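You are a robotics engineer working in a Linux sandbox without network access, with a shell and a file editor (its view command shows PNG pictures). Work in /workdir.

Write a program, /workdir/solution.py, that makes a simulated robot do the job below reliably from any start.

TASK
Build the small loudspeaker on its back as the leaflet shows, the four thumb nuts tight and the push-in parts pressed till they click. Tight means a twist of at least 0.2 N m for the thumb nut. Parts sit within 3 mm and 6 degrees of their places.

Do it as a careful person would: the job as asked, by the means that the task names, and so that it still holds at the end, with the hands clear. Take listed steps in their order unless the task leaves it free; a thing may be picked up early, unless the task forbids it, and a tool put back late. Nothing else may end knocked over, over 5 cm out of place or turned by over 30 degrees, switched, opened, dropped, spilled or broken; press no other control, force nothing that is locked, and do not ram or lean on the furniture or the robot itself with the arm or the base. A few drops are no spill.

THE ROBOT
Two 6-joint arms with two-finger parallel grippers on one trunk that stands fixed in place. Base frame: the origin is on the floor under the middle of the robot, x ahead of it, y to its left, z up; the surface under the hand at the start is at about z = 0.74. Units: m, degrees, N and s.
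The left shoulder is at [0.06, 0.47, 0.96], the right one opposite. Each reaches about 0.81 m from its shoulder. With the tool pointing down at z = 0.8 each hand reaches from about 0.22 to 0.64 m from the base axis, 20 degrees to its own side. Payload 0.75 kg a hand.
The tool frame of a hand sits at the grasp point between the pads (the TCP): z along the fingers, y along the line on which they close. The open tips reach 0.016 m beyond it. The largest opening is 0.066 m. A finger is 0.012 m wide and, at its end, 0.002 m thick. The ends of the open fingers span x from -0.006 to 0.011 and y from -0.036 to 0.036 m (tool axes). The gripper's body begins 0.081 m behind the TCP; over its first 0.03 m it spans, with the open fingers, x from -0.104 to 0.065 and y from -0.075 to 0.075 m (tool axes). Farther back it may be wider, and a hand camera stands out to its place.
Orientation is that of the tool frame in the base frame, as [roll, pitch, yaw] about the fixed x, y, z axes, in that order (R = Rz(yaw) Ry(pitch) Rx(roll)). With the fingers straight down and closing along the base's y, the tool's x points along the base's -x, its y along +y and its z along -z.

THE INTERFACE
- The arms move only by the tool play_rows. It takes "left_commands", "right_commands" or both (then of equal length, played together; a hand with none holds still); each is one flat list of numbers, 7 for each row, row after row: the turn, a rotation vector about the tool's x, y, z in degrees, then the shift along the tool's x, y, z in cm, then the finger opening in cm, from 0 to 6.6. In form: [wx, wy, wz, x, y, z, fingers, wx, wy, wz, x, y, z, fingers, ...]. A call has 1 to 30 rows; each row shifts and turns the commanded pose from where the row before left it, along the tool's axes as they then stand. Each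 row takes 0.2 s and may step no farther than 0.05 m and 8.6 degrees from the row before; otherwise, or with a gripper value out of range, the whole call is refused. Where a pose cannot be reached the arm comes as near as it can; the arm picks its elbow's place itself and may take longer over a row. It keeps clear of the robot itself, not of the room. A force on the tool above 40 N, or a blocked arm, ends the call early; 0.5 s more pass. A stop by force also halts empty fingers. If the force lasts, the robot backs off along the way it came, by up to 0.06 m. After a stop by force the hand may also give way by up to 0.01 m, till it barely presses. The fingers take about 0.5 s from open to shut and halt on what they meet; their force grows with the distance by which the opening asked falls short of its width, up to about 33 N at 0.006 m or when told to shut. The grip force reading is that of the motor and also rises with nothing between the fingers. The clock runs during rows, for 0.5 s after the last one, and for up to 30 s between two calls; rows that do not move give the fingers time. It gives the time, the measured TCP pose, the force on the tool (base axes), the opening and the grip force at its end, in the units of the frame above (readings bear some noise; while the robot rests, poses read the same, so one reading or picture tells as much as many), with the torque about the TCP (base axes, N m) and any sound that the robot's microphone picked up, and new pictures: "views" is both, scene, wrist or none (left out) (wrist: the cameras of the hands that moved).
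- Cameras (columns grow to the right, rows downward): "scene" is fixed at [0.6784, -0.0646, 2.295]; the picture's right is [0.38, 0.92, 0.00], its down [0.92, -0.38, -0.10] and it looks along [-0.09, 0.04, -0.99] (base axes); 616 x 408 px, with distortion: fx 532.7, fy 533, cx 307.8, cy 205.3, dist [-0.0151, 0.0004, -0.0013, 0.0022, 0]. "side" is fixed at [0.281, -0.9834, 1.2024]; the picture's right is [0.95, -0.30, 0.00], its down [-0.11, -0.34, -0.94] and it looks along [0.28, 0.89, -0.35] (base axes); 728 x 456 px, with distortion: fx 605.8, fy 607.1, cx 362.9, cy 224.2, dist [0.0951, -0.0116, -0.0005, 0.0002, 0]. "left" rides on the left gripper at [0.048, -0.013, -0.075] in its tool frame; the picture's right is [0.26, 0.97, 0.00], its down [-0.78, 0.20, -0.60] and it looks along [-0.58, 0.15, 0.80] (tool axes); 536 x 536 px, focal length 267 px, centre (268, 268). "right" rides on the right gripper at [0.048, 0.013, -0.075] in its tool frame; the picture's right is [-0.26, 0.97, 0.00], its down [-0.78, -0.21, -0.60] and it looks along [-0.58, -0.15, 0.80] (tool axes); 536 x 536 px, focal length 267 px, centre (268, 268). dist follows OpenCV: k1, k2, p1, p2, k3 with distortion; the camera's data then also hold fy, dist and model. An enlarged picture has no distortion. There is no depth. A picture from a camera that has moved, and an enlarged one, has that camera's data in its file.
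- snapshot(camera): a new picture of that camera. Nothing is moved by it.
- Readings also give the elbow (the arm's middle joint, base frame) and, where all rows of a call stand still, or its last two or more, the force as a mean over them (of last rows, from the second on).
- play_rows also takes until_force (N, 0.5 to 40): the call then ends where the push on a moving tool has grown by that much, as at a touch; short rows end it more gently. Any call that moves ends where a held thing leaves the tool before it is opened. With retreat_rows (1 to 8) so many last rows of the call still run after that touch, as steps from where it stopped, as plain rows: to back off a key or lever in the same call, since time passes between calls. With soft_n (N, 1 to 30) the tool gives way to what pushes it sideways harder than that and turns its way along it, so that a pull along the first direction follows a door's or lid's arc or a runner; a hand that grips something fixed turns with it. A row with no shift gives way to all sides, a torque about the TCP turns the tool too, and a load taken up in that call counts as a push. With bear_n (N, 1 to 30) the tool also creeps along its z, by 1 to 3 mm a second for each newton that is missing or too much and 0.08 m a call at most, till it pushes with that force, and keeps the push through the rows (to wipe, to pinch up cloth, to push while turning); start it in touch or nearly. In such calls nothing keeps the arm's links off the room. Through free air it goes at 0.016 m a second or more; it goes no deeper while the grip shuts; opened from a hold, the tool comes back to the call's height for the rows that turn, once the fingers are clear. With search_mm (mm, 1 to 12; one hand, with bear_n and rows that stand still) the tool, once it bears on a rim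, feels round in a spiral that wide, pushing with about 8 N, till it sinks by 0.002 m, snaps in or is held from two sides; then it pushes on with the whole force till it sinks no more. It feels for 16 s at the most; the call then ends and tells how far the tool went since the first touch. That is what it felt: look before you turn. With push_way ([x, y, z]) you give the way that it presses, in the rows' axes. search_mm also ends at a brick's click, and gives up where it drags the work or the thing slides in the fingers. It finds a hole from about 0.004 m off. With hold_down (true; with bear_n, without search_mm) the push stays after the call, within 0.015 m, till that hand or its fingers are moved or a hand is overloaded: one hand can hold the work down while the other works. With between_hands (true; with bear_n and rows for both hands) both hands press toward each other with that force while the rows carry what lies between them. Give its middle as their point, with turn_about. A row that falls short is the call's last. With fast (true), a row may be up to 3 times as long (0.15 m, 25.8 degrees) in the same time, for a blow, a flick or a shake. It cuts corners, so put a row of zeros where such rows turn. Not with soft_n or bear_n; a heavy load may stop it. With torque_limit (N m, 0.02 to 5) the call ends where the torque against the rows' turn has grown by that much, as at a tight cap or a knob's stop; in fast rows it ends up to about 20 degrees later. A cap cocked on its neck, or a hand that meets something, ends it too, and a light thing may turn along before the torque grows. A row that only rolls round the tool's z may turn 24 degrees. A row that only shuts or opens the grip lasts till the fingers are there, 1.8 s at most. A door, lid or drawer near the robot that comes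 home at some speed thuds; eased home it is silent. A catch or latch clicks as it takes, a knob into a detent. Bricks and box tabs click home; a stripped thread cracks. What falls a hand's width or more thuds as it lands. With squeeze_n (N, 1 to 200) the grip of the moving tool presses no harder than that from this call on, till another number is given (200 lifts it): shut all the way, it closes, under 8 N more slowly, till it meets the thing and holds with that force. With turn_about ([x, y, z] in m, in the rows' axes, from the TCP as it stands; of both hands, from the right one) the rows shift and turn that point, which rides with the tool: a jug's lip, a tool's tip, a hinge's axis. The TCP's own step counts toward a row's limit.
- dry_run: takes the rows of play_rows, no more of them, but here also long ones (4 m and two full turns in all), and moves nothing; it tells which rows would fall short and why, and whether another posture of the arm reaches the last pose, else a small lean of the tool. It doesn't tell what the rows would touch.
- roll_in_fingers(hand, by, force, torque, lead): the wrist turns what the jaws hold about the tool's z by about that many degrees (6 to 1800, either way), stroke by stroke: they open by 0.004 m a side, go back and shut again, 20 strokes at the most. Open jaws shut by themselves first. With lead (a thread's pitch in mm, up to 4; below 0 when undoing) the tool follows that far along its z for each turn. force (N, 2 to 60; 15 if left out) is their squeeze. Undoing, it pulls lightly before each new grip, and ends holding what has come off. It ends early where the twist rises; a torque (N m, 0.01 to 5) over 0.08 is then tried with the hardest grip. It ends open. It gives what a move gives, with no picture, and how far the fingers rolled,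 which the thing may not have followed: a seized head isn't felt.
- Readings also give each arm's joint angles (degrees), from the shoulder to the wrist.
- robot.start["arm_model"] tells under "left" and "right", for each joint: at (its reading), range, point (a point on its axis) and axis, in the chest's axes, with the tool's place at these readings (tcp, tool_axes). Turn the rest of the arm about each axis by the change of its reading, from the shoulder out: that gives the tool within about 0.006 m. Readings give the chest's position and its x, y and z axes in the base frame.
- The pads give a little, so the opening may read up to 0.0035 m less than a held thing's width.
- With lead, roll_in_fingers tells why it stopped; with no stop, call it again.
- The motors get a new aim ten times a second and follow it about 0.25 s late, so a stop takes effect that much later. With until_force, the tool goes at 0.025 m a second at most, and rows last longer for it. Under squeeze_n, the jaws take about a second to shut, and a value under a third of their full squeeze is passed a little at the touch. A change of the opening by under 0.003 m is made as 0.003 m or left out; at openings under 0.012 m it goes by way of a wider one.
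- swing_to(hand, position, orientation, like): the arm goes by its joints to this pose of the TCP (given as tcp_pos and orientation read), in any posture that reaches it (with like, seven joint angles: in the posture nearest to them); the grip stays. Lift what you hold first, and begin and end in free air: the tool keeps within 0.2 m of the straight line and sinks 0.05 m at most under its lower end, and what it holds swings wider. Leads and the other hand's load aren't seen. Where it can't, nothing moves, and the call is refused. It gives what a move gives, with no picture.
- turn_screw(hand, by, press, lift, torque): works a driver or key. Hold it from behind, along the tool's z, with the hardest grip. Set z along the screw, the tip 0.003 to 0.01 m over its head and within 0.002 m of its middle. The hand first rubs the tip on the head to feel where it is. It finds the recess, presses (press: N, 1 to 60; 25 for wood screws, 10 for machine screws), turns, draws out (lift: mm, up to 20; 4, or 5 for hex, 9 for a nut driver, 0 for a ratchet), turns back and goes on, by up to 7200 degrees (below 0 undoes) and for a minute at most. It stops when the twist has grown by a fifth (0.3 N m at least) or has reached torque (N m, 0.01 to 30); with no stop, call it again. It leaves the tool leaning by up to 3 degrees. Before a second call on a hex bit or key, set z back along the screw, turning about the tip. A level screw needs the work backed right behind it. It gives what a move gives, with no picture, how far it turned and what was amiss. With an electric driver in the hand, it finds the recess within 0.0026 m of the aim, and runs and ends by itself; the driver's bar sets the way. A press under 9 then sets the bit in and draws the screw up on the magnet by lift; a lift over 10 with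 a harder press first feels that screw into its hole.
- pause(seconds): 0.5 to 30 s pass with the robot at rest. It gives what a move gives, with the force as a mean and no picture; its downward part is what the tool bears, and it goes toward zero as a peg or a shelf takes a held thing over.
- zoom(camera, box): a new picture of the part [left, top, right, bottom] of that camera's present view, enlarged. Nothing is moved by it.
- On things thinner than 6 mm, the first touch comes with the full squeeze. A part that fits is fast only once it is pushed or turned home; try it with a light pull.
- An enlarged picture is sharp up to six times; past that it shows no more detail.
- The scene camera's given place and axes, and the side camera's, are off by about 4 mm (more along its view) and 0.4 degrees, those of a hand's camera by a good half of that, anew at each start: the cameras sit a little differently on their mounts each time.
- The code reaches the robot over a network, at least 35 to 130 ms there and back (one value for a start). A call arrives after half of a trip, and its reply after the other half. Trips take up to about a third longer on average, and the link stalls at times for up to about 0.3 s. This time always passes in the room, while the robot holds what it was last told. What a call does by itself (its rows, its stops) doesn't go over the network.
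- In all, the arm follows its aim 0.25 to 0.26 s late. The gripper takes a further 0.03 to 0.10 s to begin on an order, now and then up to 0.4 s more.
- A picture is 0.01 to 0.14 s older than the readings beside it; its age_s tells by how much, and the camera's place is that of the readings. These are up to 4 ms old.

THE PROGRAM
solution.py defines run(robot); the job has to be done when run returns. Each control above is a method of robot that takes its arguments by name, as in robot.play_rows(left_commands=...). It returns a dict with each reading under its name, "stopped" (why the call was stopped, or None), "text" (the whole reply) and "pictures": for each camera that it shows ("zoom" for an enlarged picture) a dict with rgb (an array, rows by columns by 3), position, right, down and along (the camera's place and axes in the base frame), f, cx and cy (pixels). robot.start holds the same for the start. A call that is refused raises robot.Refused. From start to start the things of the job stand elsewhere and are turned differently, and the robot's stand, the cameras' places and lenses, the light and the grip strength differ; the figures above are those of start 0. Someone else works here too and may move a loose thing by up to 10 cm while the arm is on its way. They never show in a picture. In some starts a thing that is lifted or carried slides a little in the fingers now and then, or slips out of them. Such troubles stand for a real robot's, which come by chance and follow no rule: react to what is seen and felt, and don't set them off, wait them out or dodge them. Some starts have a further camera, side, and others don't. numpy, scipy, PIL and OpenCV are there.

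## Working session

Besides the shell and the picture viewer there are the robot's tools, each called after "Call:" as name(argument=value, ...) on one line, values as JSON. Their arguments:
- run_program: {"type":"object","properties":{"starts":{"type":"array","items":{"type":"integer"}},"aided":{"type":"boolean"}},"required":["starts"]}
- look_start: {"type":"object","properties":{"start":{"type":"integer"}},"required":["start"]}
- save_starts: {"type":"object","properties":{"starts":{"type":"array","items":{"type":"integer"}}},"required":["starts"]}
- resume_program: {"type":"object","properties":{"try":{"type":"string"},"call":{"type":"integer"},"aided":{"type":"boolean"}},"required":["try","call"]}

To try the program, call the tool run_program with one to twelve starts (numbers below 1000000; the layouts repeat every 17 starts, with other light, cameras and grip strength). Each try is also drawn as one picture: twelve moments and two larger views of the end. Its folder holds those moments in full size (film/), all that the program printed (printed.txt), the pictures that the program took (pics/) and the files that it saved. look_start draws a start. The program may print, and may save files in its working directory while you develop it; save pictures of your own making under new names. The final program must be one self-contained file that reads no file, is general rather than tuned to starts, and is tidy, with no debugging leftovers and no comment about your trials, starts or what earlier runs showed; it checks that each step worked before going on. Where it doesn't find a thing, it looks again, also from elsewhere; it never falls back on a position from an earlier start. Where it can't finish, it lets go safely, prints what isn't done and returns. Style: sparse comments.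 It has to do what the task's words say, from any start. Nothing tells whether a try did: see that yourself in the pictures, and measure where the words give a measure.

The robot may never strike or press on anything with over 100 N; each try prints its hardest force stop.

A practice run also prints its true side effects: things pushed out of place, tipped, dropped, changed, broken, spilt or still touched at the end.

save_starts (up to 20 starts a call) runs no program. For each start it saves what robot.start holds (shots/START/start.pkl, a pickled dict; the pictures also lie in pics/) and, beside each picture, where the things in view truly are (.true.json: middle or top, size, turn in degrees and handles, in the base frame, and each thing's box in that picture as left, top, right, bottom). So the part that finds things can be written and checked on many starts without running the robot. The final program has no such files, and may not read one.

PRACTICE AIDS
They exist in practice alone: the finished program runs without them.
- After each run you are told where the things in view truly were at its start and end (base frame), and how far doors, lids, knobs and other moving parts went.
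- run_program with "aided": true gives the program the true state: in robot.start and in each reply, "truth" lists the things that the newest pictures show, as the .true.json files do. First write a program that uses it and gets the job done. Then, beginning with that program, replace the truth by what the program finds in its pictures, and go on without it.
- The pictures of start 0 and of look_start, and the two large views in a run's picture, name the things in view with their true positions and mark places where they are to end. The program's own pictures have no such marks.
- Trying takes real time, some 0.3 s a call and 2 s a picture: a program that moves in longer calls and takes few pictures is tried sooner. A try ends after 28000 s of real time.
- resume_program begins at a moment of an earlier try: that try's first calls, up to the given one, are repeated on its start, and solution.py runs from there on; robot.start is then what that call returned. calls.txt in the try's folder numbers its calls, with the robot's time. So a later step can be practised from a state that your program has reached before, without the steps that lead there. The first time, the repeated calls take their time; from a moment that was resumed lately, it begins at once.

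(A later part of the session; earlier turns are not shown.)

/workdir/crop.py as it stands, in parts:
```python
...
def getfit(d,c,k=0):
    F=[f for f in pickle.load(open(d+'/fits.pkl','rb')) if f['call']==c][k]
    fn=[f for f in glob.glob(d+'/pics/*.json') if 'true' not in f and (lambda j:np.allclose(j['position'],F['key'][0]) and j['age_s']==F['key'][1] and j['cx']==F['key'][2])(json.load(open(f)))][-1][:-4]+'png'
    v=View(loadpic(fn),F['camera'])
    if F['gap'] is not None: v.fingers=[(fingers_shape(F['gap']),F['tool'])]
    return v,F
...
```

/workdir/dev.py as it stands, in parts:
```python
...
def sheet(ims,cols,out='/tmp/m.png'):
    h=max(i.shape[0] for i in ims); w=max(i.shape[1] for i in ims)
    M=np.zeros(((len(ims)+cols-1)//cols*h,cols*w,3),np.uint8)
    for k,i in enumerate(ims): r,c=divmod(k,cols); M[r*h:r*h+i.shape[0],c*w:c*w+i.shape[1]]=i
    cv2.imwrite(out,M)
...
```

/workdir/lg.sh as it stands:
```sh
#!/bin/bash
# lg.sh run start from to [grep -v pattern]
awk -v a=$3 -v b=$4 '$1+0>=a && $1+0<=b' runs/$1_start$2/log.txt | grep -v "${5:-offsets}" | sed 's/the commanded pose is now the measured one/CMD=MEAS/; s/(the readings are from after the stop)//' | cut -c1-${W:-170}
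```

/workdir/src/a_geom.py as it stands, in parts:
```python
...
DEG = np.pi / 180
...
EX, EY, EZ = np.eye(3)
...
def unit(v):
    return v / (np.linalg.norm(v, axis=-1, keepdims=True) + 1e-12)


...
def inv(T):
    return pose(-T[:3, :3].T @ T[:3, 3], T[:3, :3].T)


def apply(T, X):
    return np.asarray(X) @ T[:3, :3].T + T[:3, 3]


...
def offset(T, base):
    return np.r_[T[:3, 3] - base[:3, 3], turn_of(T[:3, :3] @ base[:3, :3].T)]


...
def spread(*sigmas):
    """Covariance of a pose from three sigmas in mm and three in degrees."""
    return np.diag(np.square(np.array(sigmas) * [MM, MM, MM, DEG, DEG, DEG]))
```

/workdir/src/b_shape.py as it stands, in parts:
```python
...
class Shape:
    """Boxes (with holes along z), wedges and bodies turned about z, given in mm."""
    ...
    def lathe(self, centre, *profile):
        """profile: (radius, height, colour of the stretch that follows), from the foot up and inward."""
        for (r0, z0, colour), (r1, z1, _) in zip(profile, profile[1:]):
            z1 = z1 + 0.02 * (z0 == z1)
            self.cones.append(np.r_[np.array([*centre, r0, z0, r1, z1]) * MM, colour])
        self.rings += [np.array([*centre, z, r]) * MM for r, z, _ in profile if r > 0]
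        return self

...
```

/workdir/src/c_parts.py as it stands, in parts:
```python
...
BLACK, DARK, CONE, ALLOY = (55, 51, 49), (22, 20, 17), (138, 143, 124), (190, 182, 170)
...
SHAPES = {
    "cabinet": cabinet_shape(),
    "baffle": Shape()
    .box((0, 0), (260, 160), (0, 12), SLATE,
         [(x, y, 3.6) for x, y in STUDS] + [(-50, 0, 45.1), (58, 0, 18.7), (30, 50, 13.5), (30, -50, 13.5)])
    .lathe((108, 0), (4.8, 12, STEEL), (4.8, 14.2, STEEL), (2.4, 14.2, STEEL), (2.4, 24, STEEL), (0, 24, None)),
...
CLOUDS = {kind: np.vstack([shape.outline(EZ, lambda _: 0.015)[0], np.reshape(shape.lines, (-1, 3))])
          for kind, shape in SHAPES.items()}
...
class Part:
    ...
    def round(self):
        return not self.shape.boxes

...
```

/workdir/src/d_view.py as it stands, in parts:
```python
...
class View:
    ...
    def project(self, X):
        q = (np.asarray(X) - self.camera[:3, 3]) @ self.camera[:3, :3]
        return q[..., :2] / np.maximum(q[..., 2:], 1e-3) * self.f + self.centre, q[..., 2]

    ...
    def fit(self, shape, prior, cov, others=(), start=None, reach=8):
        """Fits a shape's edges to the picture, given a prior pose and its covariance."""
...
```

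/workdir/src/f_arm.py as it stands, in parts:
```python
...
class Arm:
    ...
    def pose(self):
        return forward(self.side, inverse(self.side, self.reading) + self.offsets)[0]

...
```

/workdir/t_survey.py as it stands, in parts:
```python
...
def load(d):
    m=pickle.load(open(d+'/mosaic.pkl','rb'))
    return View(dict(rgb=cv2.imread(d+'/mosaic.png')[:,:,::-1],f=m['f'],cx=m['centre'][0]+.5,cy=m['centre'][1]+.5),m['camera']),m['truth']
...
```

Call:
resume_program(try="024_start62", call=101)

```text
start 62: the program ran to its end; ended at 169 s after 12 calls; force stops 1, the hardest at 40 N; side effects: monitor baffle is still touched; picture: runs/029_start62/film.png
truly, at the start (base frame, m): speaker cabinet middle [0.431, 0.052, 0.785], turned -51.0 degrees; damping block middle [0.466, 0.467, 0.752], turned 46.0 degrees; damping block middle [0.717, 0.387, 0.752], turned 71.0 degrees; speaker baffle middle [0.729, -0.353, 0.763], turned 111.0 degrees; crossover board middle [0.648, 0.135, 0.752], turned 93.0 degrees; thumb nut middle [0.515, -0.296, 0.747], turned 173.0 degrees; thumb nut middle [0.424, -0.217, 0.747], turned 143.0 degrees; thumb nut middle [0.448, -0.151, 0.747], turned -59.0 degrees; thumb nut middle [0.637, -0.094, 0.747], turned 120.0 degrees; woofer middle [0.538, 0.314, 0.775], turned -108.0 degrees; tweeter middle [0.691, 0.463, 0.756], turned -170.0 degrees; bass vent middle [0.319, 0.299, 0.755], turned -55.0 degrees; bass vent middle [0.38, 0.39, 0.755], turned -140.0 degrees; level knob middle [0.527, -0.178, 0.749], turned -157.0 degrees; baffle rest middle [0.646, -0.27, 0.747], turned -86.0 degrees
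truly, at the end (base frame, m): speaker cabinet middle [0.299, 0.052, 0.785], turned -88.0 degrees; damping block middle [0.466, 0.467, 0.752], turned 46.0 degrees; damping block middle [0.717, 0.387, 0.752], turned 71.0 degrees; speaker baffle middle [0.778, -0.428, 0.848], turned 117.0 degrees; crossover board middle [0.648, 0.135, 0.752], turned 93.0 degrees; thumb nut middle [0.515, -0.296, 0.747], turned 173.0 degrees; thumb nut middle [0.424, -0.217, 0.747], turned 143.0 degrees; thumb nut middle [0.448, -0.151, 0.747], turned -59.0 degrees; thumb nut middle [0.637, -0.094, 0.747], turned 120.0 degrees; woofer middle [0.538, 0.314, 0.775], turned -108.0 degrees; tweeter middle [0.691, 0.463, 0.756], turned -170.0 degrees; bass vent middle [0.319, 0.299, 0.755], turned -55.0 degrees; bass vent middle [0.38, 0.39, 0.755], turned -140.0 degrees; level knob middle [0.527, -0.178, 0.749], turned -157.0 degrees; baffle rest middle [0.632, -0.269, 0.747], turned -96.0 degrees; white mini plug middle [0.667, -0.714, 0.746], turned -90.0 degrees
105 call r 152.8 [ 738.  -335.   773.8] 53.9 [16.0, 3.0, -2.0] 0.14 155.9 stops so far: 1, the hardest at 40 N stopped in row 6 (right hand): the forc
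106 call r 156.0 [ 701.7 -340.7  773.6] 53.9 [24.6, 4.8, -7.2] 0.21 151.2 stops so far: 1, the hardest at 40 N
107 [ 0.  -1.6 -0.6  0.   0.   0. ] False [-0.  -0.1 -0.1  0.6  0.1 -0. ] [8.7, 0.2, -6.9] [0.13, 0.43, 0.1] 0.054
108 [ 0.  -2.4 -0.9  0.   0.   0. ] False [-0.1 -0.2 -0.2  0.9  0.1 -0.3] [-0.5, 1.3, -10.1] [0.27, -0.01, -0.06] 0.054
109 [ 0.  -3.2 -1.2  0.   0.   0. ] False [-0.  -0.8 -0.5  0.5 -0.   0.3] [-1.8, 0.3, -10.8] [0.2, -0.13, -0.07] 0.054
110 [ 0.  -4.  -1.3  0.   0.   0. ] False [-0.  -1.9 -0.7  0.3 -0.1  0.4] [15.5, 1.9, -10.4] [0.15, 0.47, 0.14] 0.054
111 [ 0.  -4.8 -1.3  0.   0.   0. ] False [-0.  -2.6 -0.6  0.6 -0.2  0.4] [9.3, 1.8, -10.3] [0.23, -0.11, -0.09] 0.054
112 [ 0.  -5.6 -1.3  0.   0.   0. ] False [-0.  -3.4 -0.7  0.7 -0.1  0. ] [16.1, 2.1, -9.0] [0.18, 0.35, 0.09] 0.054
113 [ 0.  -6.4 -1.3  0.   0.   0. ] False [-0.  -4.2 -0.7  0.3  0.1  0.7] [12.0, 1.2, -10.3] [0.26, 0.15, -0.02] 0.054
114 [ 0.  -7.2 -1.3  0.   0.   0. ] False [-0.  -5.  -0.7  0.4  0.   0.6] [14.8, 2.0, -9.5] [0.19, 0.08, -0.04] 0.054
115 [ 0.  -8.  -1.3  0.   0.   0. ] False [-0.  -5.9 -0.8 -0.   0.1  0.7] [17.1, 2.8, -7.8] [0.24, 0.23, -0.02] 0.054
116 [ 0.  -8.8 -1.3  0.   0.   0. ] False [-0.  -6.8 -0.7  0.4 -0.1  0.4] [27.4, 3.5, -7.5] [0.27, 0.49, 0.11] 0.054
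117 fit 0 baffle q 0.87 n 301 [2.3 1.5 -4.1] [1.6 -2.7 0.6]
117 hold baffle [ -3.5 103.   19.3] [ 0.538  0.01  -0.843]
```

```bash
cd /workdir; W=210 ./lg.sh 024 64 293 303 "offsets\|TRUTH"; grep "^302 TROUBLE" runs/024_start64/log.txt | cut -c1-700; W=160 ./lg.sh 024 53 208 220 "offsets\|TRUTH"
```

```text
293 fit 66 nut q 0.94 n 94 [0.3 0.6 0.1] [0.7 -0.4 0.0]
293 hold nut [ 5.4 -0.2 17.6] [-0.014  0.006 -1.   ]
294 call l 422.2 [485.2 176.9 855.5] 24.3 [-0.8, 0.6, -5.9] 0.01 -92.4
294 rise [-0.0 0.5 1.1] [-0.1 -0.2 0.1]
295 call l 426.2 [247.9 192.4 885.2] 24.3 [7.6, -8.4, -2.9] -0.09 150.7
296 fit 67 nut q 0.83 n 94 [0.1 -0.4 -0.1] [0.0 -0.2 -0.0]
296 hold nut [ 5.2 -0.2 17.8] [-0.001  0.01  -1.   ]
296 fit 68 baffle q 0.97 n 141 [0.0 -0.2 0.9] [-0.0 0.1 -0.2]
296 MISS nut [-1.5 1.8 28.3] [2.3 0.8 -0.2]
297 call l 428.2 [249.9 189.9 859.2] 24.3 [2.4, -1.9, 4.4] -0.05 150.3
297 descend miss [0.1 -0.7 2.5] [-0.1 -0.1 0.2] lead [ 0.  -0.2  0.3 -0.3 -0.4  0.1]
298 fit 69 nut q 0.98 n 94 [0.2 -0.8 0.2] [-0.5 -0.3 0.0]
298 hold nut [ 5.6 -0.2 17.5] [-0.01   0.009 -1.   ]
298 fit 70 baffle q 0.97 n 139 [-0.1 -0.2 0.7] [-0.0 0.0 -0.0]
298 MISS nut [-0.3 -2.3 2.7] [-0.7 -0.1 0.1]
299 call l 430.5 [249.5 191.4 857.3] 24.3 [0.7, -1.7, 4.5] -0.03 150.4
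299 descend miss [0.1 0.8 0.7] [0.0 0.1 -0.0] lead [-0.1 -0.1  0.2 -0.3 -0.5  0. ]
300 fit 71 nut q 0.97 n 95 [0.2 -0.8 0.2] [-0.6 -0.3 0.0]
300 hold nut [ 5.6 -0.2 17.5] [-0.011  0.01  -1.   ]
300 fit 72 baffle q 0.97 n 137 [-0.1 -0.1 0.6] [-0.0 0.0 -0.0]
300 MISS nut [-0.5 -0.7 0.8] [-0.1 -0.0 -0.0]
301 call l 432.0 [249.4 192.3 849.4] 24.3 [0.0, 0.3, 11.7] -0.03 150.2
301 FED nut 4.72
302 TROUBLE row 2 steps farther than a row can; nothing moved ['                     ~~~~~~~~~~~~~~~~~~~~^^^^^^^^^^^^^^^^^^^^^^^^^^^^^^^^^^^^^^^^^^^^^^', '  File "solution.py", line 1828, in f', '    r = getatt
303 call l 434.6 [248.  193.3 875.1] 24.3 [-0.1, -2.6, -15.2] 0.08 95.8
303 rise [-0.5 2.2 -7.8] [-1.2 3.2 -52.3]
208 call r 333.6 [360.2 -65.9 853.9] 25.5 [3.0, 4.8, 3.8] -0.04 -152.4
208 descend miss [-0.6 -0.1 -0.7] [0.1 -0.0 -0.0] lead [-0.1 -0.4  0.2 -0.1 -0.4 -0.2]
209 fit 60 nut q 0.95 n 97 [0.3 0.2 -0.5] [0.8 -1.8 -0.0]
209 hold nut [ 2.4  0.  16.3] [-0.034 -0.007 -0.999]
209 fit 61 baffle q 0.83 n 244 [0.1 -0.6 0.1] [-0.0 0.0 -0.2]
209 MISS nut [-2.1 0.1 -0.0] [0.0 -0.2 -0.1]
210 call r 336.2 [361.3 -65.7 855.3] 25.5 [2.7, 3.7, 4.8] -0.05 -152.5
210 descend miss [0.5 0.0 0.9] [-0.0 -0.0 -0.1] lead [-0.1 -0.4  0.3 -0.  -0.5 -0.3]
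211 fit 62 nut q 0.95 n 98 [0.4 0.3 -0.4] [0.8 -1.8 -0.0]
211 hold nut [ 2.5 -0.  16.2] [-0.035 -0.007 -0.999]
211 fit 63 baffle q 0.83 n 240 [0.2 -0.4 0.2] [-0.0 0.0 -0.2]
211 MISS nut [-0.9 0.5 1.4] [-0.2 -0.1 -0.0]
212 call r 338.0 [362.3 -65.8 847.8] 24.1 [6.6, 8.1, 14.4] 0.03 -152.6
212 FED nut 5.375
213 call r 341.6 [363.  -66.8 845.3] 24.4 [7.8, 11.6, 11.5] 0.12 155.8
214 fit 64 nut q 0.9 n 97 [-0.5 -0.5 0.5] [1.1 -0.5 -0.1]
214 hold nut [ 1.5 -0.4 15.3] [-0.021 -0.009 -1.   ]
214 fit 65 baffle q 0.72 n 189 [-0.7 -0.0 0.6] [-0.0 -0.1 -0.0]
214 MISS nut [-0.6 -1.1 3.8] [1.0 0.6 51.1]
215 call r 345.7 [361.3 -64.5 841.5] 40.3 [9.7, 11.4, 1.7] -0.06 -155.7
215 err [-1.729 -1.587  4.555] bias [0. 0. 0.]
216 call r 350.1 [362.1 -66.  841.8] 24.4 [7.5, 10.2, -0.1] 0.03 155.9
216 STROKE 314 312.971 False -0.03 24.4
217 call r 354.1 [353.7 -61.5 842.7] 40.0 [2.6, 8.7, -1.5] -0.09 -155.7
217 err [ 5.909 -4.562  3.413] bias [-0.864 -0.794  2.278]
218 call r 355.6 [360.2 -66.1 844.8] 40.3 [-5.6, -7.7, -4.2] -0.01 -97.2
218 err [-0.935  2.974  1.265] bias [ 2.09  -3.075  3.984]
219 call r 357.1 [360.6 -66.  845.1] 40.3 [2.2, 2.8, -2.8] 0.0 -156.5
219 err [-1.055 -0.078  0.997] bias [ 1.623 -1.587  4.617]
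220 call r 362.4 [364.7 -68.2 845.5] 0.0 [7.8, 9.9, -1.0] 0.03 156.2
220 STROKE 626.971 313.171 False -0.03 0.0
220 TROUBLE the fingers lost the nut ['Traceback (most recent call last):', '  File "solution.py", line 1753, in persist', '    return step(*args)', '  File "so
```

```bash
cd /workdir; for d in runs/01[5-9]* runs/02[0-4]*; do if [ -f $d/log.txt ]; then n=$(grep -c " GRIP " $d/log.txt); s=$(grep -h "slipped out\|lost the" $d/log.txt | cut -c1-60 | tr '\n' ';'); echo "$(basename $d) grips $n slid $(grep -c SLID $d/log.txt) $s"; fi; done | grep -v "slid 0 $"; W=200 ./lg.sh 024 56 58 65 "offsets\|TRUTH"; W=200 ./lg.sh 024 66 102 106 "offsets\|TRUTH"
```

```text
018_start9 grips 2 slid 1 
021_start36 grips 15 slid 0 349 TROUBLE the nut slipped out of the fingers ['  File "sol;
021_start37 grips 14 slid 1 296 TROUBLE the nut slipped out of the fingers ['  File "sol;
021_start38 grips 15 slid 1 221 TROUBLE the baffle slipped out of the fingers ['  File ";
021_start39 grips 17 slid 1 414 TROUBLE the nut slipped out of the fingers ['  File "sol;
021_start40 grips 17 slid 1 374 TROUBLE the nut slipped out of the fingers ['  File "sol;
021_start41 grips 21 slid 2 354 TROUBLE the nut slipped out of the fingers ['  File "sol;
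021_start43 grips 10 slid 0 185 TROUBLE the baffle slipped out of the fingers ['  File ";
021_start44 grips 12 slid 1 269 TROUBLE the nut slipped out of the fingers ['  File "sol;
021_start45 grips 8 slid 1 
024_start51 grips 10 slid 1 
024_start52 grips 11 slid 1 
024_start53 grips 8 slid 0 220 TROUBLE the fingers lost the nut ['Traceback (most recen;
024_start55 grips 12 slid 4 
024_start56 grips 11 slid 3 64 TROUBLE the nut slipped out of the fingers ['  File "solu;
024_start58 grips 11 slid 5 
024_start60 grips 10 slid 1 
024_start61 grips 8 slid 0 221 TROUBLE the tweeter slipped out of the fingers ['  File ;
024_start64 grips 16 slid 1 
024_start66 grips 10 slid 2 105 TROUBLE the baffle slipped out of the fingers ['  File ";
58 fit 15 nut q 0.9 n 72 [1.1 1.7 0.0] [0.1 -0.3 0.0]
59 call l 75.3 [330.9  76.8 756.1] 45.9 [0.5, -1.7, 4.6] -0.06 -105.4
59 descend miss [-1.5 0.8 -1.3] [-0.2 0.1 -0.2] lead [-0.2 -0.2  0.  -0.3 -0.2 -0.3]
60 call l 77.5 [330.9  75.9 757.4] 45.9 [0.3, 0.3, 4.7] -0.06 -104.9
60 descend miss [-1.5 -0.1 0.1] [0.1 0.2 0.1] lead [-0.1 -0.2  0.  -0.2 -0.4 -0.2]
61 call l 78.9 [330.6  76.  756.4] 25.0 [-3.9, 7.4, 3.3] 0.04 -104.9
61 GRIP nut gap 25.0 width 26.0
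62 call l 80.0 [330.   76.5 787.6] 25.0 [-1.8, 2.0, -7.1] 0.0 -104.9
62 rise [-0.7 0.5 -1.8] [0.1 0.2 -0.1]
63 fit 16 nut q 0.75 n 92 [-0.7 -0.3 0.4] [0.6 -1.8 -0.0]
63 hold nut [ 4.   0.1 17.1] [-0.037 -0.    -0.999]
64 call l 81.8 [307.  203.5 807. ] 0.7 [-6.5, 8.0, 2.1] 0.04 -115.7 stopped (left hand): the held thing left the tool; CMD=MEAS
64 TROUBLE the nut slipped out of the fingers ['  File "solution.py", line 1298, in travel', '    arm.swing(end)', '    ~~~~~~~~~^^^^^', '  File "solution.py", line 676, in swing', '    if self.hear(r
65 call l 82.7 [306.7 201.7 806.8] 12.8 [-4.6, 5.2, 4.0] -0.02 -115.7
102 fit 22 baffle q 0.9 n 430 [-2.6 -1.9 -2.2] [0.4 -0.8 -0.1]
103 call r 145.4 [ 685.5 -369.9  767.6] 54.9 [-6.5, 0.0, 7.7] 0.13 -26.3
103 descend miss [0.2 0.8 1.3] [-0.2 0.1 -0.1] lead [-0.1 -0.2 -0.   0.1 -0.5 -0.4]
104 call r 146.9 [ 685.6 -369.5  767.3] 34.1 [-7.2, 0.0, 6.7] -0.06 -26.3
104 GRIP baffle gap 34.1 width 35.0
105 call r 148.8 [ 695.5 -368.2  823.7] 0.0 [-4.6, -1.6, 0.0] -0.02 -25.9 stopped in row 5 (right hand): the held thing left the tool; CMD=MEAS
105 TROUBLE the baffle slipped out of the fingers ['  File "solution.py", line 647, in play', '    if self.send(rows[first:first + 30]):', '       ~~~~~~~~~^^^^^^^^^^^^^^^^^^^^^^^^', '  File "solution
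106 call r 149.8 [ 695.5 -367.8  823.7] 12.0 [-5.5, 0.3, 1.0] -0.05 -25.9
```

```bash
cd /workdir; grep -h "fit .* tweeter" runs/024_start52/log.txt | head -24 | cut -c1-90; W=170 ./lg.sh 024 52 196 206 "offsets\|fit\|hold"
```

```text
179 fit 48 tweeter q 0.64 n 135 [0.2 1.1 0.9] [0.1 -0.1 -0.0]
183 fit 49 tweeter q 0.77 n 184 [-0.0 0.2 0.1] [0.2 -0.0 -0.0]
186 fit 50 tweeter q 0.67 n 185 [0.2 -0.1 -0.1] [0.5 -0.2 -0.0]
186 fit 51 tweeter q 0.67 n 172 [-2.3 -1.8 -2.5] [-0.3 6.7 0.1]
188 fit 53 tweeter q 0.76 n 183 [0.3 -0.2 -0.1] [0.3 -0.3 0.0]
190 fit 55 tweeter q 0.75 n 186 [0.2 -0.1 0.0] [0.5 -0.3 -0.0]
218 fit 60 tweeter q 0.89 n 103 [-2.7 -0.3 -2.5] [0.4 6.4 0.0]
218 fit 61 tweeter q 0.88 n 110 [-3.2 0.8 -6.5] [0.9 6.5 -4.7]
218 fit 62 tweeter q 0.85 n 115 [-5.3 3.0 -5.6] [0.9 5.9 9.3]
218 fit 63 tweeter q 0.47 n 121 [-5.4 8.1 -7.0] [8.2 2.6 7.0]
231 fit 66 tweeter q 0.88 n 99 [-2.4 -0.2 -2.7] [0.9 5.9 0.0]
231 fit 67 tweeter q 0.89 n 110 [-2.7 1.0 -7.1] [2.0 5.8 -3.0]
231 fit 68 tweeter q 0.81 n 115 [-4.9 3.3 -5.9] [1.9 5.4 9.1]
231 fit 69 tweeter q 0.48 n 121 [-5.0 7.8 -7.4] [7.7 2.7 8.4]
235 fit 70 tweeter q 0.75 n 108 [-1.2 1.4 -1.5] [1.9 3.7 -0.0]
242 fit 71 tweeter q 0.61 n 136 [0.5 0.4 -0.8] [0.3 0.0 -0.1]
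242 fit 72 tweeter q 0.72 n 134 [4.6 -0.9 -2.1] [-2.3 -9.8 -0.5]
246 fit 73 tweeter q 0.6 n 129 [0.6 0.3 -1.7] [0.1 -0.2 -0.0]
246 fit 74 tweeter q 0.72 n 134 [6.2 1.2 -0.2] [3.3 -13.4 -0.6]
256 fit 75 tweeter q 0.79 n 156 [-0.6 -0.7 2.2] [-0.2 -0.4 -0.0]
262 fit 76 tweeter q 0.89 n 179 [-0.9 -0.4 0.1] [-0.8 -0.1 0.0]
266 fit 77 tweeter q 0.78 n 183 [-0.0 1.6 -0.6] [2.3 0.0 -0.0]
269 fit 83 tweeter q 0.86 n 183 [-1.8 -0.1 -0.2] [-0.2 2.1 0.0]
196 call l 265.7 [289.1  68.8 840.4] 48.5 [0.8, 0.1, 8.4] -0.09 -29.4
196 PRESSED 28 0.195
197 call l 267.5 [289.3  68.7 840.7] 65.5 [-0.8, -1.6, 1.1] 0.0 -29.5
198 call l 268.6 [289.   69.5 863.3] 65.5 [-1.2, 0.8, -7.4] -0.02 -29.5
198 rise [-0.4 0.8 -0.3] [-0.0 0.0 -0.0]
199 call l 269.6 [289.   69.1 865.5] 41.4 [1.5, -1.3, -5.9] 0.02 -29.5
200 call l 270.6 [289.   69.5 874.4] 41.4 [-1.0, 0.5, -7.8] 0.02 -29.5
200 rise [-0.1 0.4 0.1] [0.1 0.1 -0.0]
201 call l 271.7 [289.3  73.5 890.2] 41.4 [-6.3, 12.5, -0.9] 0.0 -0.5
202 call l 273.4 [290.4  70.1 876.3] 41.4 [1.3, -1.6, 4.7] -0.07 -0.4
202 descend miss [-0.2 0.6 1.0] [-0.3 0.2 -0.1] lead [-0.2 -0.2  0.2 -0.1 -0.4 -0.2]
204 call l 275.6 [289.9  70.9 855.6] 41.4 [1.9, -0.8, 5.2] -0.05 -0.3
204 descend miss [-0.0 0.2 0.4] [-0.1 -0.2 -0.1] lead [-0.2 -0.  -0.  -0.1 -0.2 -0.3]
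205 TROUBLE 31 is not a number from 1 to 30 ['                     ~~~~~~~~~~~~~~~~~~~~^^^^^^^^^^^^^^^^^^^^^^^^^^^^^^^^^^^^^^^^^^^^^^', '  File "solution.py", line 1828, 
206 call l 277.4 [289.8  71.1 854.2] 53.6 [1.0, -2.4, 0.0] 0.01 -0.4
```

```bash
cd /workdir; cat > t25.py <<'E'
exec(open('crop.py').read().split("if __name__")[0])
ims=[]
for d,c,k in [('52',179,0),('52',188,0),('52',218,1),('52',235,0),('61',193,1),('58',192,1)]:
    v,F=getfit('runs/024_start'+d,c,k); size=480
    uv=v.project(apply(F["prior"],CLOUDS["tweeter"]))[0]; c0=(uv.min(0)+uv.max(0))/2; w=np.ptp(uv,axis=0).max()*.6; s=size/2/w
    im=cv2.warpAffine((255*(v.rgb[:,:,::-1]/255)**.7).astype(np.uint8),np.array([[s,0,size/2-s*c0[0]],[0,s,size/2-s*c0[1]]]),(size,size),flags=cv2.INTER_CUBIC); ims.append(im)
    print(F['kind'],(apply(inv(F['prior']),v.camera[:3,3])*1000).round())
sheet(ims,3)
E
python3 t25.py
```

```text
tweeter [  1. -48. 155.]
tweeter [  0. -47. 115.]
tweeter [ 55.  48. 180.]
tweeter [ -8.  20. 165.]
tweeter [ 52.  48. 180.]
tweeter [ 59. -43. 176.]
```

View /tmp/m.png

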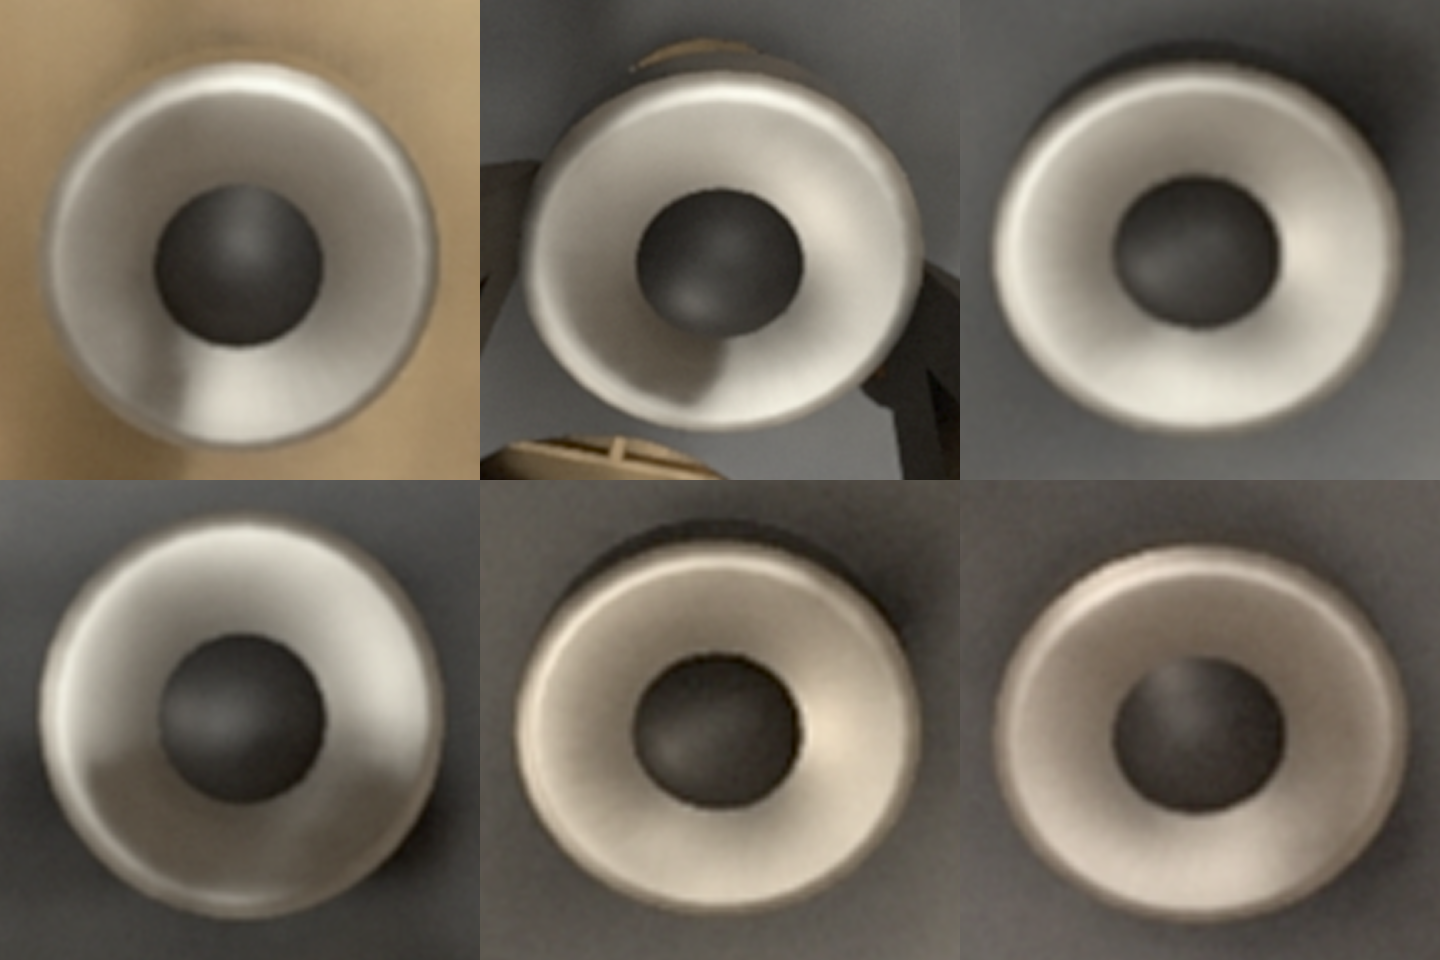

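```bash
cd /workdir; cat src/b_shape.py | sed -n 1,60p; cat > t25.py <<'E'
exec(open('crop.py').read().split("if __name__")[0])
V=[]
for d in ('52','61','58'):
    D='runs/024_start'+d; FS=pickle.load(open(D+'/fits.pkl','rb')); seen=set()
    for i,f in enumerate(FS):
        if f['kind']=='tweeter' and f['call'] not in seen and f['gap'] is not None and f['call']<{'52':236,'61':212,'58':242}[d]:
            seen.add(f['call']); k=[g is f for g in FS if g['call']==f['call']].index(True); v,F=getfit(D,f['call'],k)
            seat=F['prior'][2,3]>0.79 and F['gap']>0.05
            prior=F['prior']
            if seat: prior=F['others'][[o[0] for o in F['others']].index('baffle')][1]@pose((0.058,0,0.012-0.0215))
            V.append((d,f['call'],'seat' if seat else 'table' if prior[2,3]<0.745 else 'hand',v,prior,[(SHAPES[k],T) for k,T in F['others']]))
def model(r,z,rd,zd):
    return Shape().lathe((0,0),(18.2,0,(170,135,88)),(18.2,z-0.5,ALLOY),(r,z-0.5,ALLOY),(r,z,ALLOY),(22.5,32,ALLOY),(rd,zd,BLACK),(0,zd+1.7,None))
for par in [None,(25,30,10.75,27.8),(25,31,10.75,27.8),(24.7,30.5,10.6,28.3),(24.7,30.5,10.6,27)]:
    if par: SHAPES['tweeter']=model(*par)
    print(par)
    for kind in ('seat','table','hand'):
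        R=[]
        for d,c,k,v,prior,oth in V:
            if k==kind:
                f=v.fit(SHAPES['tweeter'],prior,spread(4,4,4,5,5,5),oth); e=offset(f.pose,prior); top=apply(f.pose,EZ*.03)-apply(prior,EZ*.03); eye=unit((v.camera[:3,3]-prior[:3,3])*(1,1,0))
                R.append([f.quality,top@eye*1000,top[2]*1000,f.pose[:3,2]@eye/DEG-prior[:3,2]@eye/DEG])
        print('  ',kind,len(R),np.mean(R,0),np.std(R,0))
E
python3 t25.py
```

```text
# ---------------------------------------------------------------- shapes

class Shape:
    """Boxes (with holes along z), wedges and bodies turned about z, given in mm."""

    def __init__(self):
        self.boxes, self.holes, self.cones, self.wedges, self.lines, self.rings = [], [], [], [], [], []

    def box(self, centre, size, z, colour, holes=()):
        lo = np.r_[np.subtract(centre, np.divide(size, 2)), z[0]] * MM
        hi = np.r_[np.add(centre, np.divide(size, 2)), z[1]] * MM
        self.boxes.append(np.r_[lo, hi, colour])
        for a, b in itertools.combinations(itertools.product((0, 1), repeat=3), 2):
            if np.abs(np.subtract(a, b)).sum() == 1:
                self.lines.append(np.r_[np.where(a, hi, lo), np.where(b, hi, lo)])
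        for x, y, r in holes:
            self.holes.append((len(self.boxes) - 1, x * MM, y * MM, r * MM))
            self.rings += [np.array([x, y, h, r]) * MM for h in z]
        return self

    def lathe(self, centre, *profile):
        """profile: (radius, height, colour of the stretch that follows), from the foot up and inward."""
        for (r0, z0, colour), (r1, z1, _) in zip(profile, profile[1:]):
            z1 = z1 + 0.02 * (z0 == z1)
            self.cones.append(np.r_[np.array([*centre, r0, z0, r1, z1]) * MM, colour])
        self.rings += [np.array([*centre, z, r]) * MM for r, z, _ in profile if r > 0]
        return self

    def wedge(self, *sections):
        """A black convex body through rectangles (z, x range, y range); the first stretch has edges."""
        corners = np.array([[(x, y, z) for x in xs for y in ys] for z, xs, ys in sections]) * MM
        self.wedges.append(np.unique(ConvexHull(corners.reshape(-1, 3)).equations.round(7), axis=0))
        tip, back = corners[:2]
        self.lines += [np.r_[a, b] for a, b in zip([*tip, *tip], [*back, *tip[[1, 3, 0, 2]]])]
        return self

    def distance(self, X):
        """Distance from points to the shape, with its holes filled and its cones widened to cylinders."""
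        gaps = [np.abs(X - (b[:3] + b[3:6]) / 2) - (b[3:6] - b[:3]) / 2 for b in self.boxes]
        gaps += [np.c_[np.hypot(*(X[:, :2] - c[:2]).T) - max(c[2], c[4]),
                       np.abs(X[:, 2] - (c[3] + c[5]) / 2) - abs(c[5] - c[3]) / 2] for c in self.cones]
        return min((np.linalg.norm(np.maximum(g, 0), axis=1) + np.minimum(g.max(1), 0)).min() for g in gaps)

    def cast(self, eye, rays):
        """Depth, colour and normal of the first surface along each ray."""
        n = np.arange(len(rays))
        depth, colour, normal = np.full(len(n), np.inf), np.zeros((len(n), 3)), np.zeros((len(n), 3))
        rays = np.where(np.abs(rays) < 1e-9, 1e-9, rays)
        if self.boxes:
            B = np.array(self.boxes)
            a, b = (B[:, :3] - eye) / rays[:, None], (B[:, 3:6] - eye) / rays[:, None]
            near = np.minimum(a, b)
            enter, leave, face = near.max(2), np.maximum(a, b).min(2), near.argmax(2)
            for k, x, y, r in self.holes:
                o, d = eye[:2] - (x, y), rays[:, :2]
                qa, qb = (d * d).sum(1), d @ o
                root = np.sqrt(np.maximum(qb * qb - qa * (o @ o - r * r), 0))
                inside = ((-qb - root) / qa < enter[:, k]) & (enter[:, k] < (-qb + root) / qa)
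                enter[inside, k], face[inside, k] = ((-qb + root) / qa)[inside], 0
None
   seat 10 [ 0.81 -0.99 -2.61 -2.22] [0.07 0.26 1.5  1.72]
   table 4 [ 0.75  0.01 -1.49 -1.19] [0.07 1.71 1.06 2.14]
   hand 19 [ 0.81  0.04  0.14 -0.11] [0.08 0.37 0.82 0.42]
(25, 30, 10.75, 27.8)
   seat 10 [ 0.86 -1.47 -2.55 -2.02] [0.06 0.67 1.38 2.08]
   table 4 [ 0.77  0.07 -0.69 -1.79] [0.03 1.7  1.27 1.8 ]
   hand 19 [ 0.75 -0.05  0.69 -0.57] [0.08 0.5  1.07 0.97]
(25, 31, 10.75, 27.8)
   seat 10 [ 0.87 -1.19 -2.72 -2.46] [0.07 0.26 1.29 1.65]
   table 4 [ 0.81  0.15 -1.46 -1.98] [0.03 1.69 1.34 1.92]
   hand 19 [ 0.78 -0.06  0.16 -0.42] [0.09 0.45 0.89 1.05]
(24.7, 30.5, 10.6, 28.3)
   seat 10 [ 0.87 -1.06 -2.26 -1.36] [0.06 0.63 1.25 2.11]
   table 4 [ 0.75  0.55 -0.03 -1.65] [0.06 1.55 1.32 1.92]
   hand 19 [ 0.76  0.33  0.88 -0.45] [0.05 0.72 1.38 1.44]
(24.7, 30.5, 10.6, 27)
   seat 10 [ 0.87 -0.91 -1.39 -1.49] [0.07 0.46 1.33 1.69]
   table 4 [ 0.81  0.78  0.31 -1.89] [0.04 1.82 1.29 1.89]
   hand 19 [ 0.76  0.31  1.04 -0.1 ] [0.08 0.77 1.47 0.59]
```

```bash
cd /workdir; ls runs/024_start61/pics | grep -c true; cat > t26.py <<'E'
exec(open('t25.py').read().split("for par in")[0])
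for par in [None,(24.7,30.5,10.6,27)]:
    if par: SHAPES['tweeter']=model(*par)
    for d,c,k,v,prior,oth in V:
        if k!='hand':
            f=v.fit(SHAPES['tweeter'],prior,spread(4,4,4,5,5,5),oth); top=apply(f.pose,EZ*.03)-apply(prior,EZ*.03)
            print(d,c,k,round(f.quality,2),'top',top*1000,'axis',f.pose[:2,2]/DEG,'eye',(v.camera[:3,3]-apply(prior,EZ*.03))*1000)
E
python3 t26.py
```

```text
0
52 179 table 0.66 top [-0.74  2.52 -3.21] axis [ 0.06 -1.13] eye [  0.65 -48.14 125.27]
52 218 seat 0.89 top [ 0.79 -0.67 -2.14] axis [6.21 0.02] eye [-48.58  55.04 151.1 ]
52 231 seat 0.89 top [ 1.05 -1.12 -3.04] axis [5.54 0.06] eye [-47.8   55.48 151.19]
52 235 seat 0.7 top [ 0.59  0.52 -4.84] axis [-0.41  0.43] eye [ -6.72 -11.58 135.81]
61 125 table 0.86 top [-1.86 -3.3  -1.01] axis [-0.01  0.12] eye [-91.4  -12.17  73.66]
61 143 table 0.76 top [-0.31 -0.47 -0.35] axis [ 4.63 -0.52] eye [-44.6   13.01 127.88]
61 193 seat 0.87 top [ 0.85 -0.66 -2.48] axis [ 6.62 -0.2 ] eye [-48.33  52.17 151.1 ]
61 207 seat 0.89 top [ 0.99 -0.91 -2.96] axis [ 6.27 -0.16] eye [-48.08  53.09 151.11]
61 211 seat 0.72 top [ 1.01  0.53 -5.63] axis [-0.25  0.88] eye [ -4.99 -10.94 135.82]
58 148 table 0.71 top [-0.12 -0.2  -1.4 ] axis [0.97 1.66] eye [ 14.66 -45.82 119.91]
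58 192 seat 0.76 top [ 0.76  0.61 -1.53] axis [ 4.69 -2.9 ] eye [-43.97 -57.88 146.95]
58 206 seat 0.74 top [ 0.69  0.5  -1.32] axis [ 4.82 -2.2 ] eye [-44.12 -58.87 147.37]
58 226 seat 0.81 top [ 0.8   0.47 -1.26] axis [ 5.4  -2.61] eye [-43.72 -57.37 146.93]
58 240 seat 0.8 top [ 0.65  0.33 -0.85] axis [ 5.42 -1.5 ] eye [-44.64 -58.43 146.89]
52 179 table 0.77 top [-0.74  1.75 -1.65] axis [-1.94  1.71] eye [  0.65 -48.14 125.27]
52 218 seat 0.88 top [ 0.49 -0.2  -0.3 ] axis [6.48 0.63] eye [-48.58  55.04 151.1 ]
52 231 seat 0.91 top [ 0.68 -0.59 -1.05] axis [5.79 0.47] eye [-47.8   55.48 151.19]
52 235 seat 0.74 top [ 0.54  0.35 -2.48] axis [0.4  0.18] eye [ -6.72 -11.58 135.81]
61 125 table 0.85 top [-2.96 -3.43  0.45] axis [0.06 0.16] eye [-91.4  -12.17  73.66]
61 143 table 0.86 top [-0.82 -0.32  1.97] axis [ 4.99 -0.74] eye [-44.6   13.01 127.88]
61 193 seat 0.88 top [ 0.59 -0.35 -0.89] axis [6.66 0.31] eye [-48.33  52.17 151.1 ]
61 207 seat 0.94 top [ 1.24 -1.78 -3.94] axis [4.35 1.72] eye [-48.08  53.09 151.11]
61 211 seat 0.73 top [ 0.98  0.41 -3.4 ] axis [0.31 0.46] eye [ -4.99 -10.94 135.82]
58 148 table 0.78 top [ 0.18 -0.79  0.47] axis [1.7  1.29] eye [ 14.66 -45.82 119.91]
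58 192 seat 0.92 top [ 1.22  0.39 -0.75] axis [ 6.3  -5.05] eye [-43.97 -57.88 146.95]
58 206 seat 0.87 top [ 1.08  0.3  -0.48] axis [ 6.42 -4.59] eye [-44.12 -58.87 147.37]
58 226 seat 0.93 top [0.83 0.07 0.34] axis [ 6.74 -3.71] eye [-43.72 -57.37 146.93]
58 240 seat 0.89 top [ 1.23  0.42 -0.91] axis [ 6.15 -4.78] eye [-44.64 -58.43 146.89]
```

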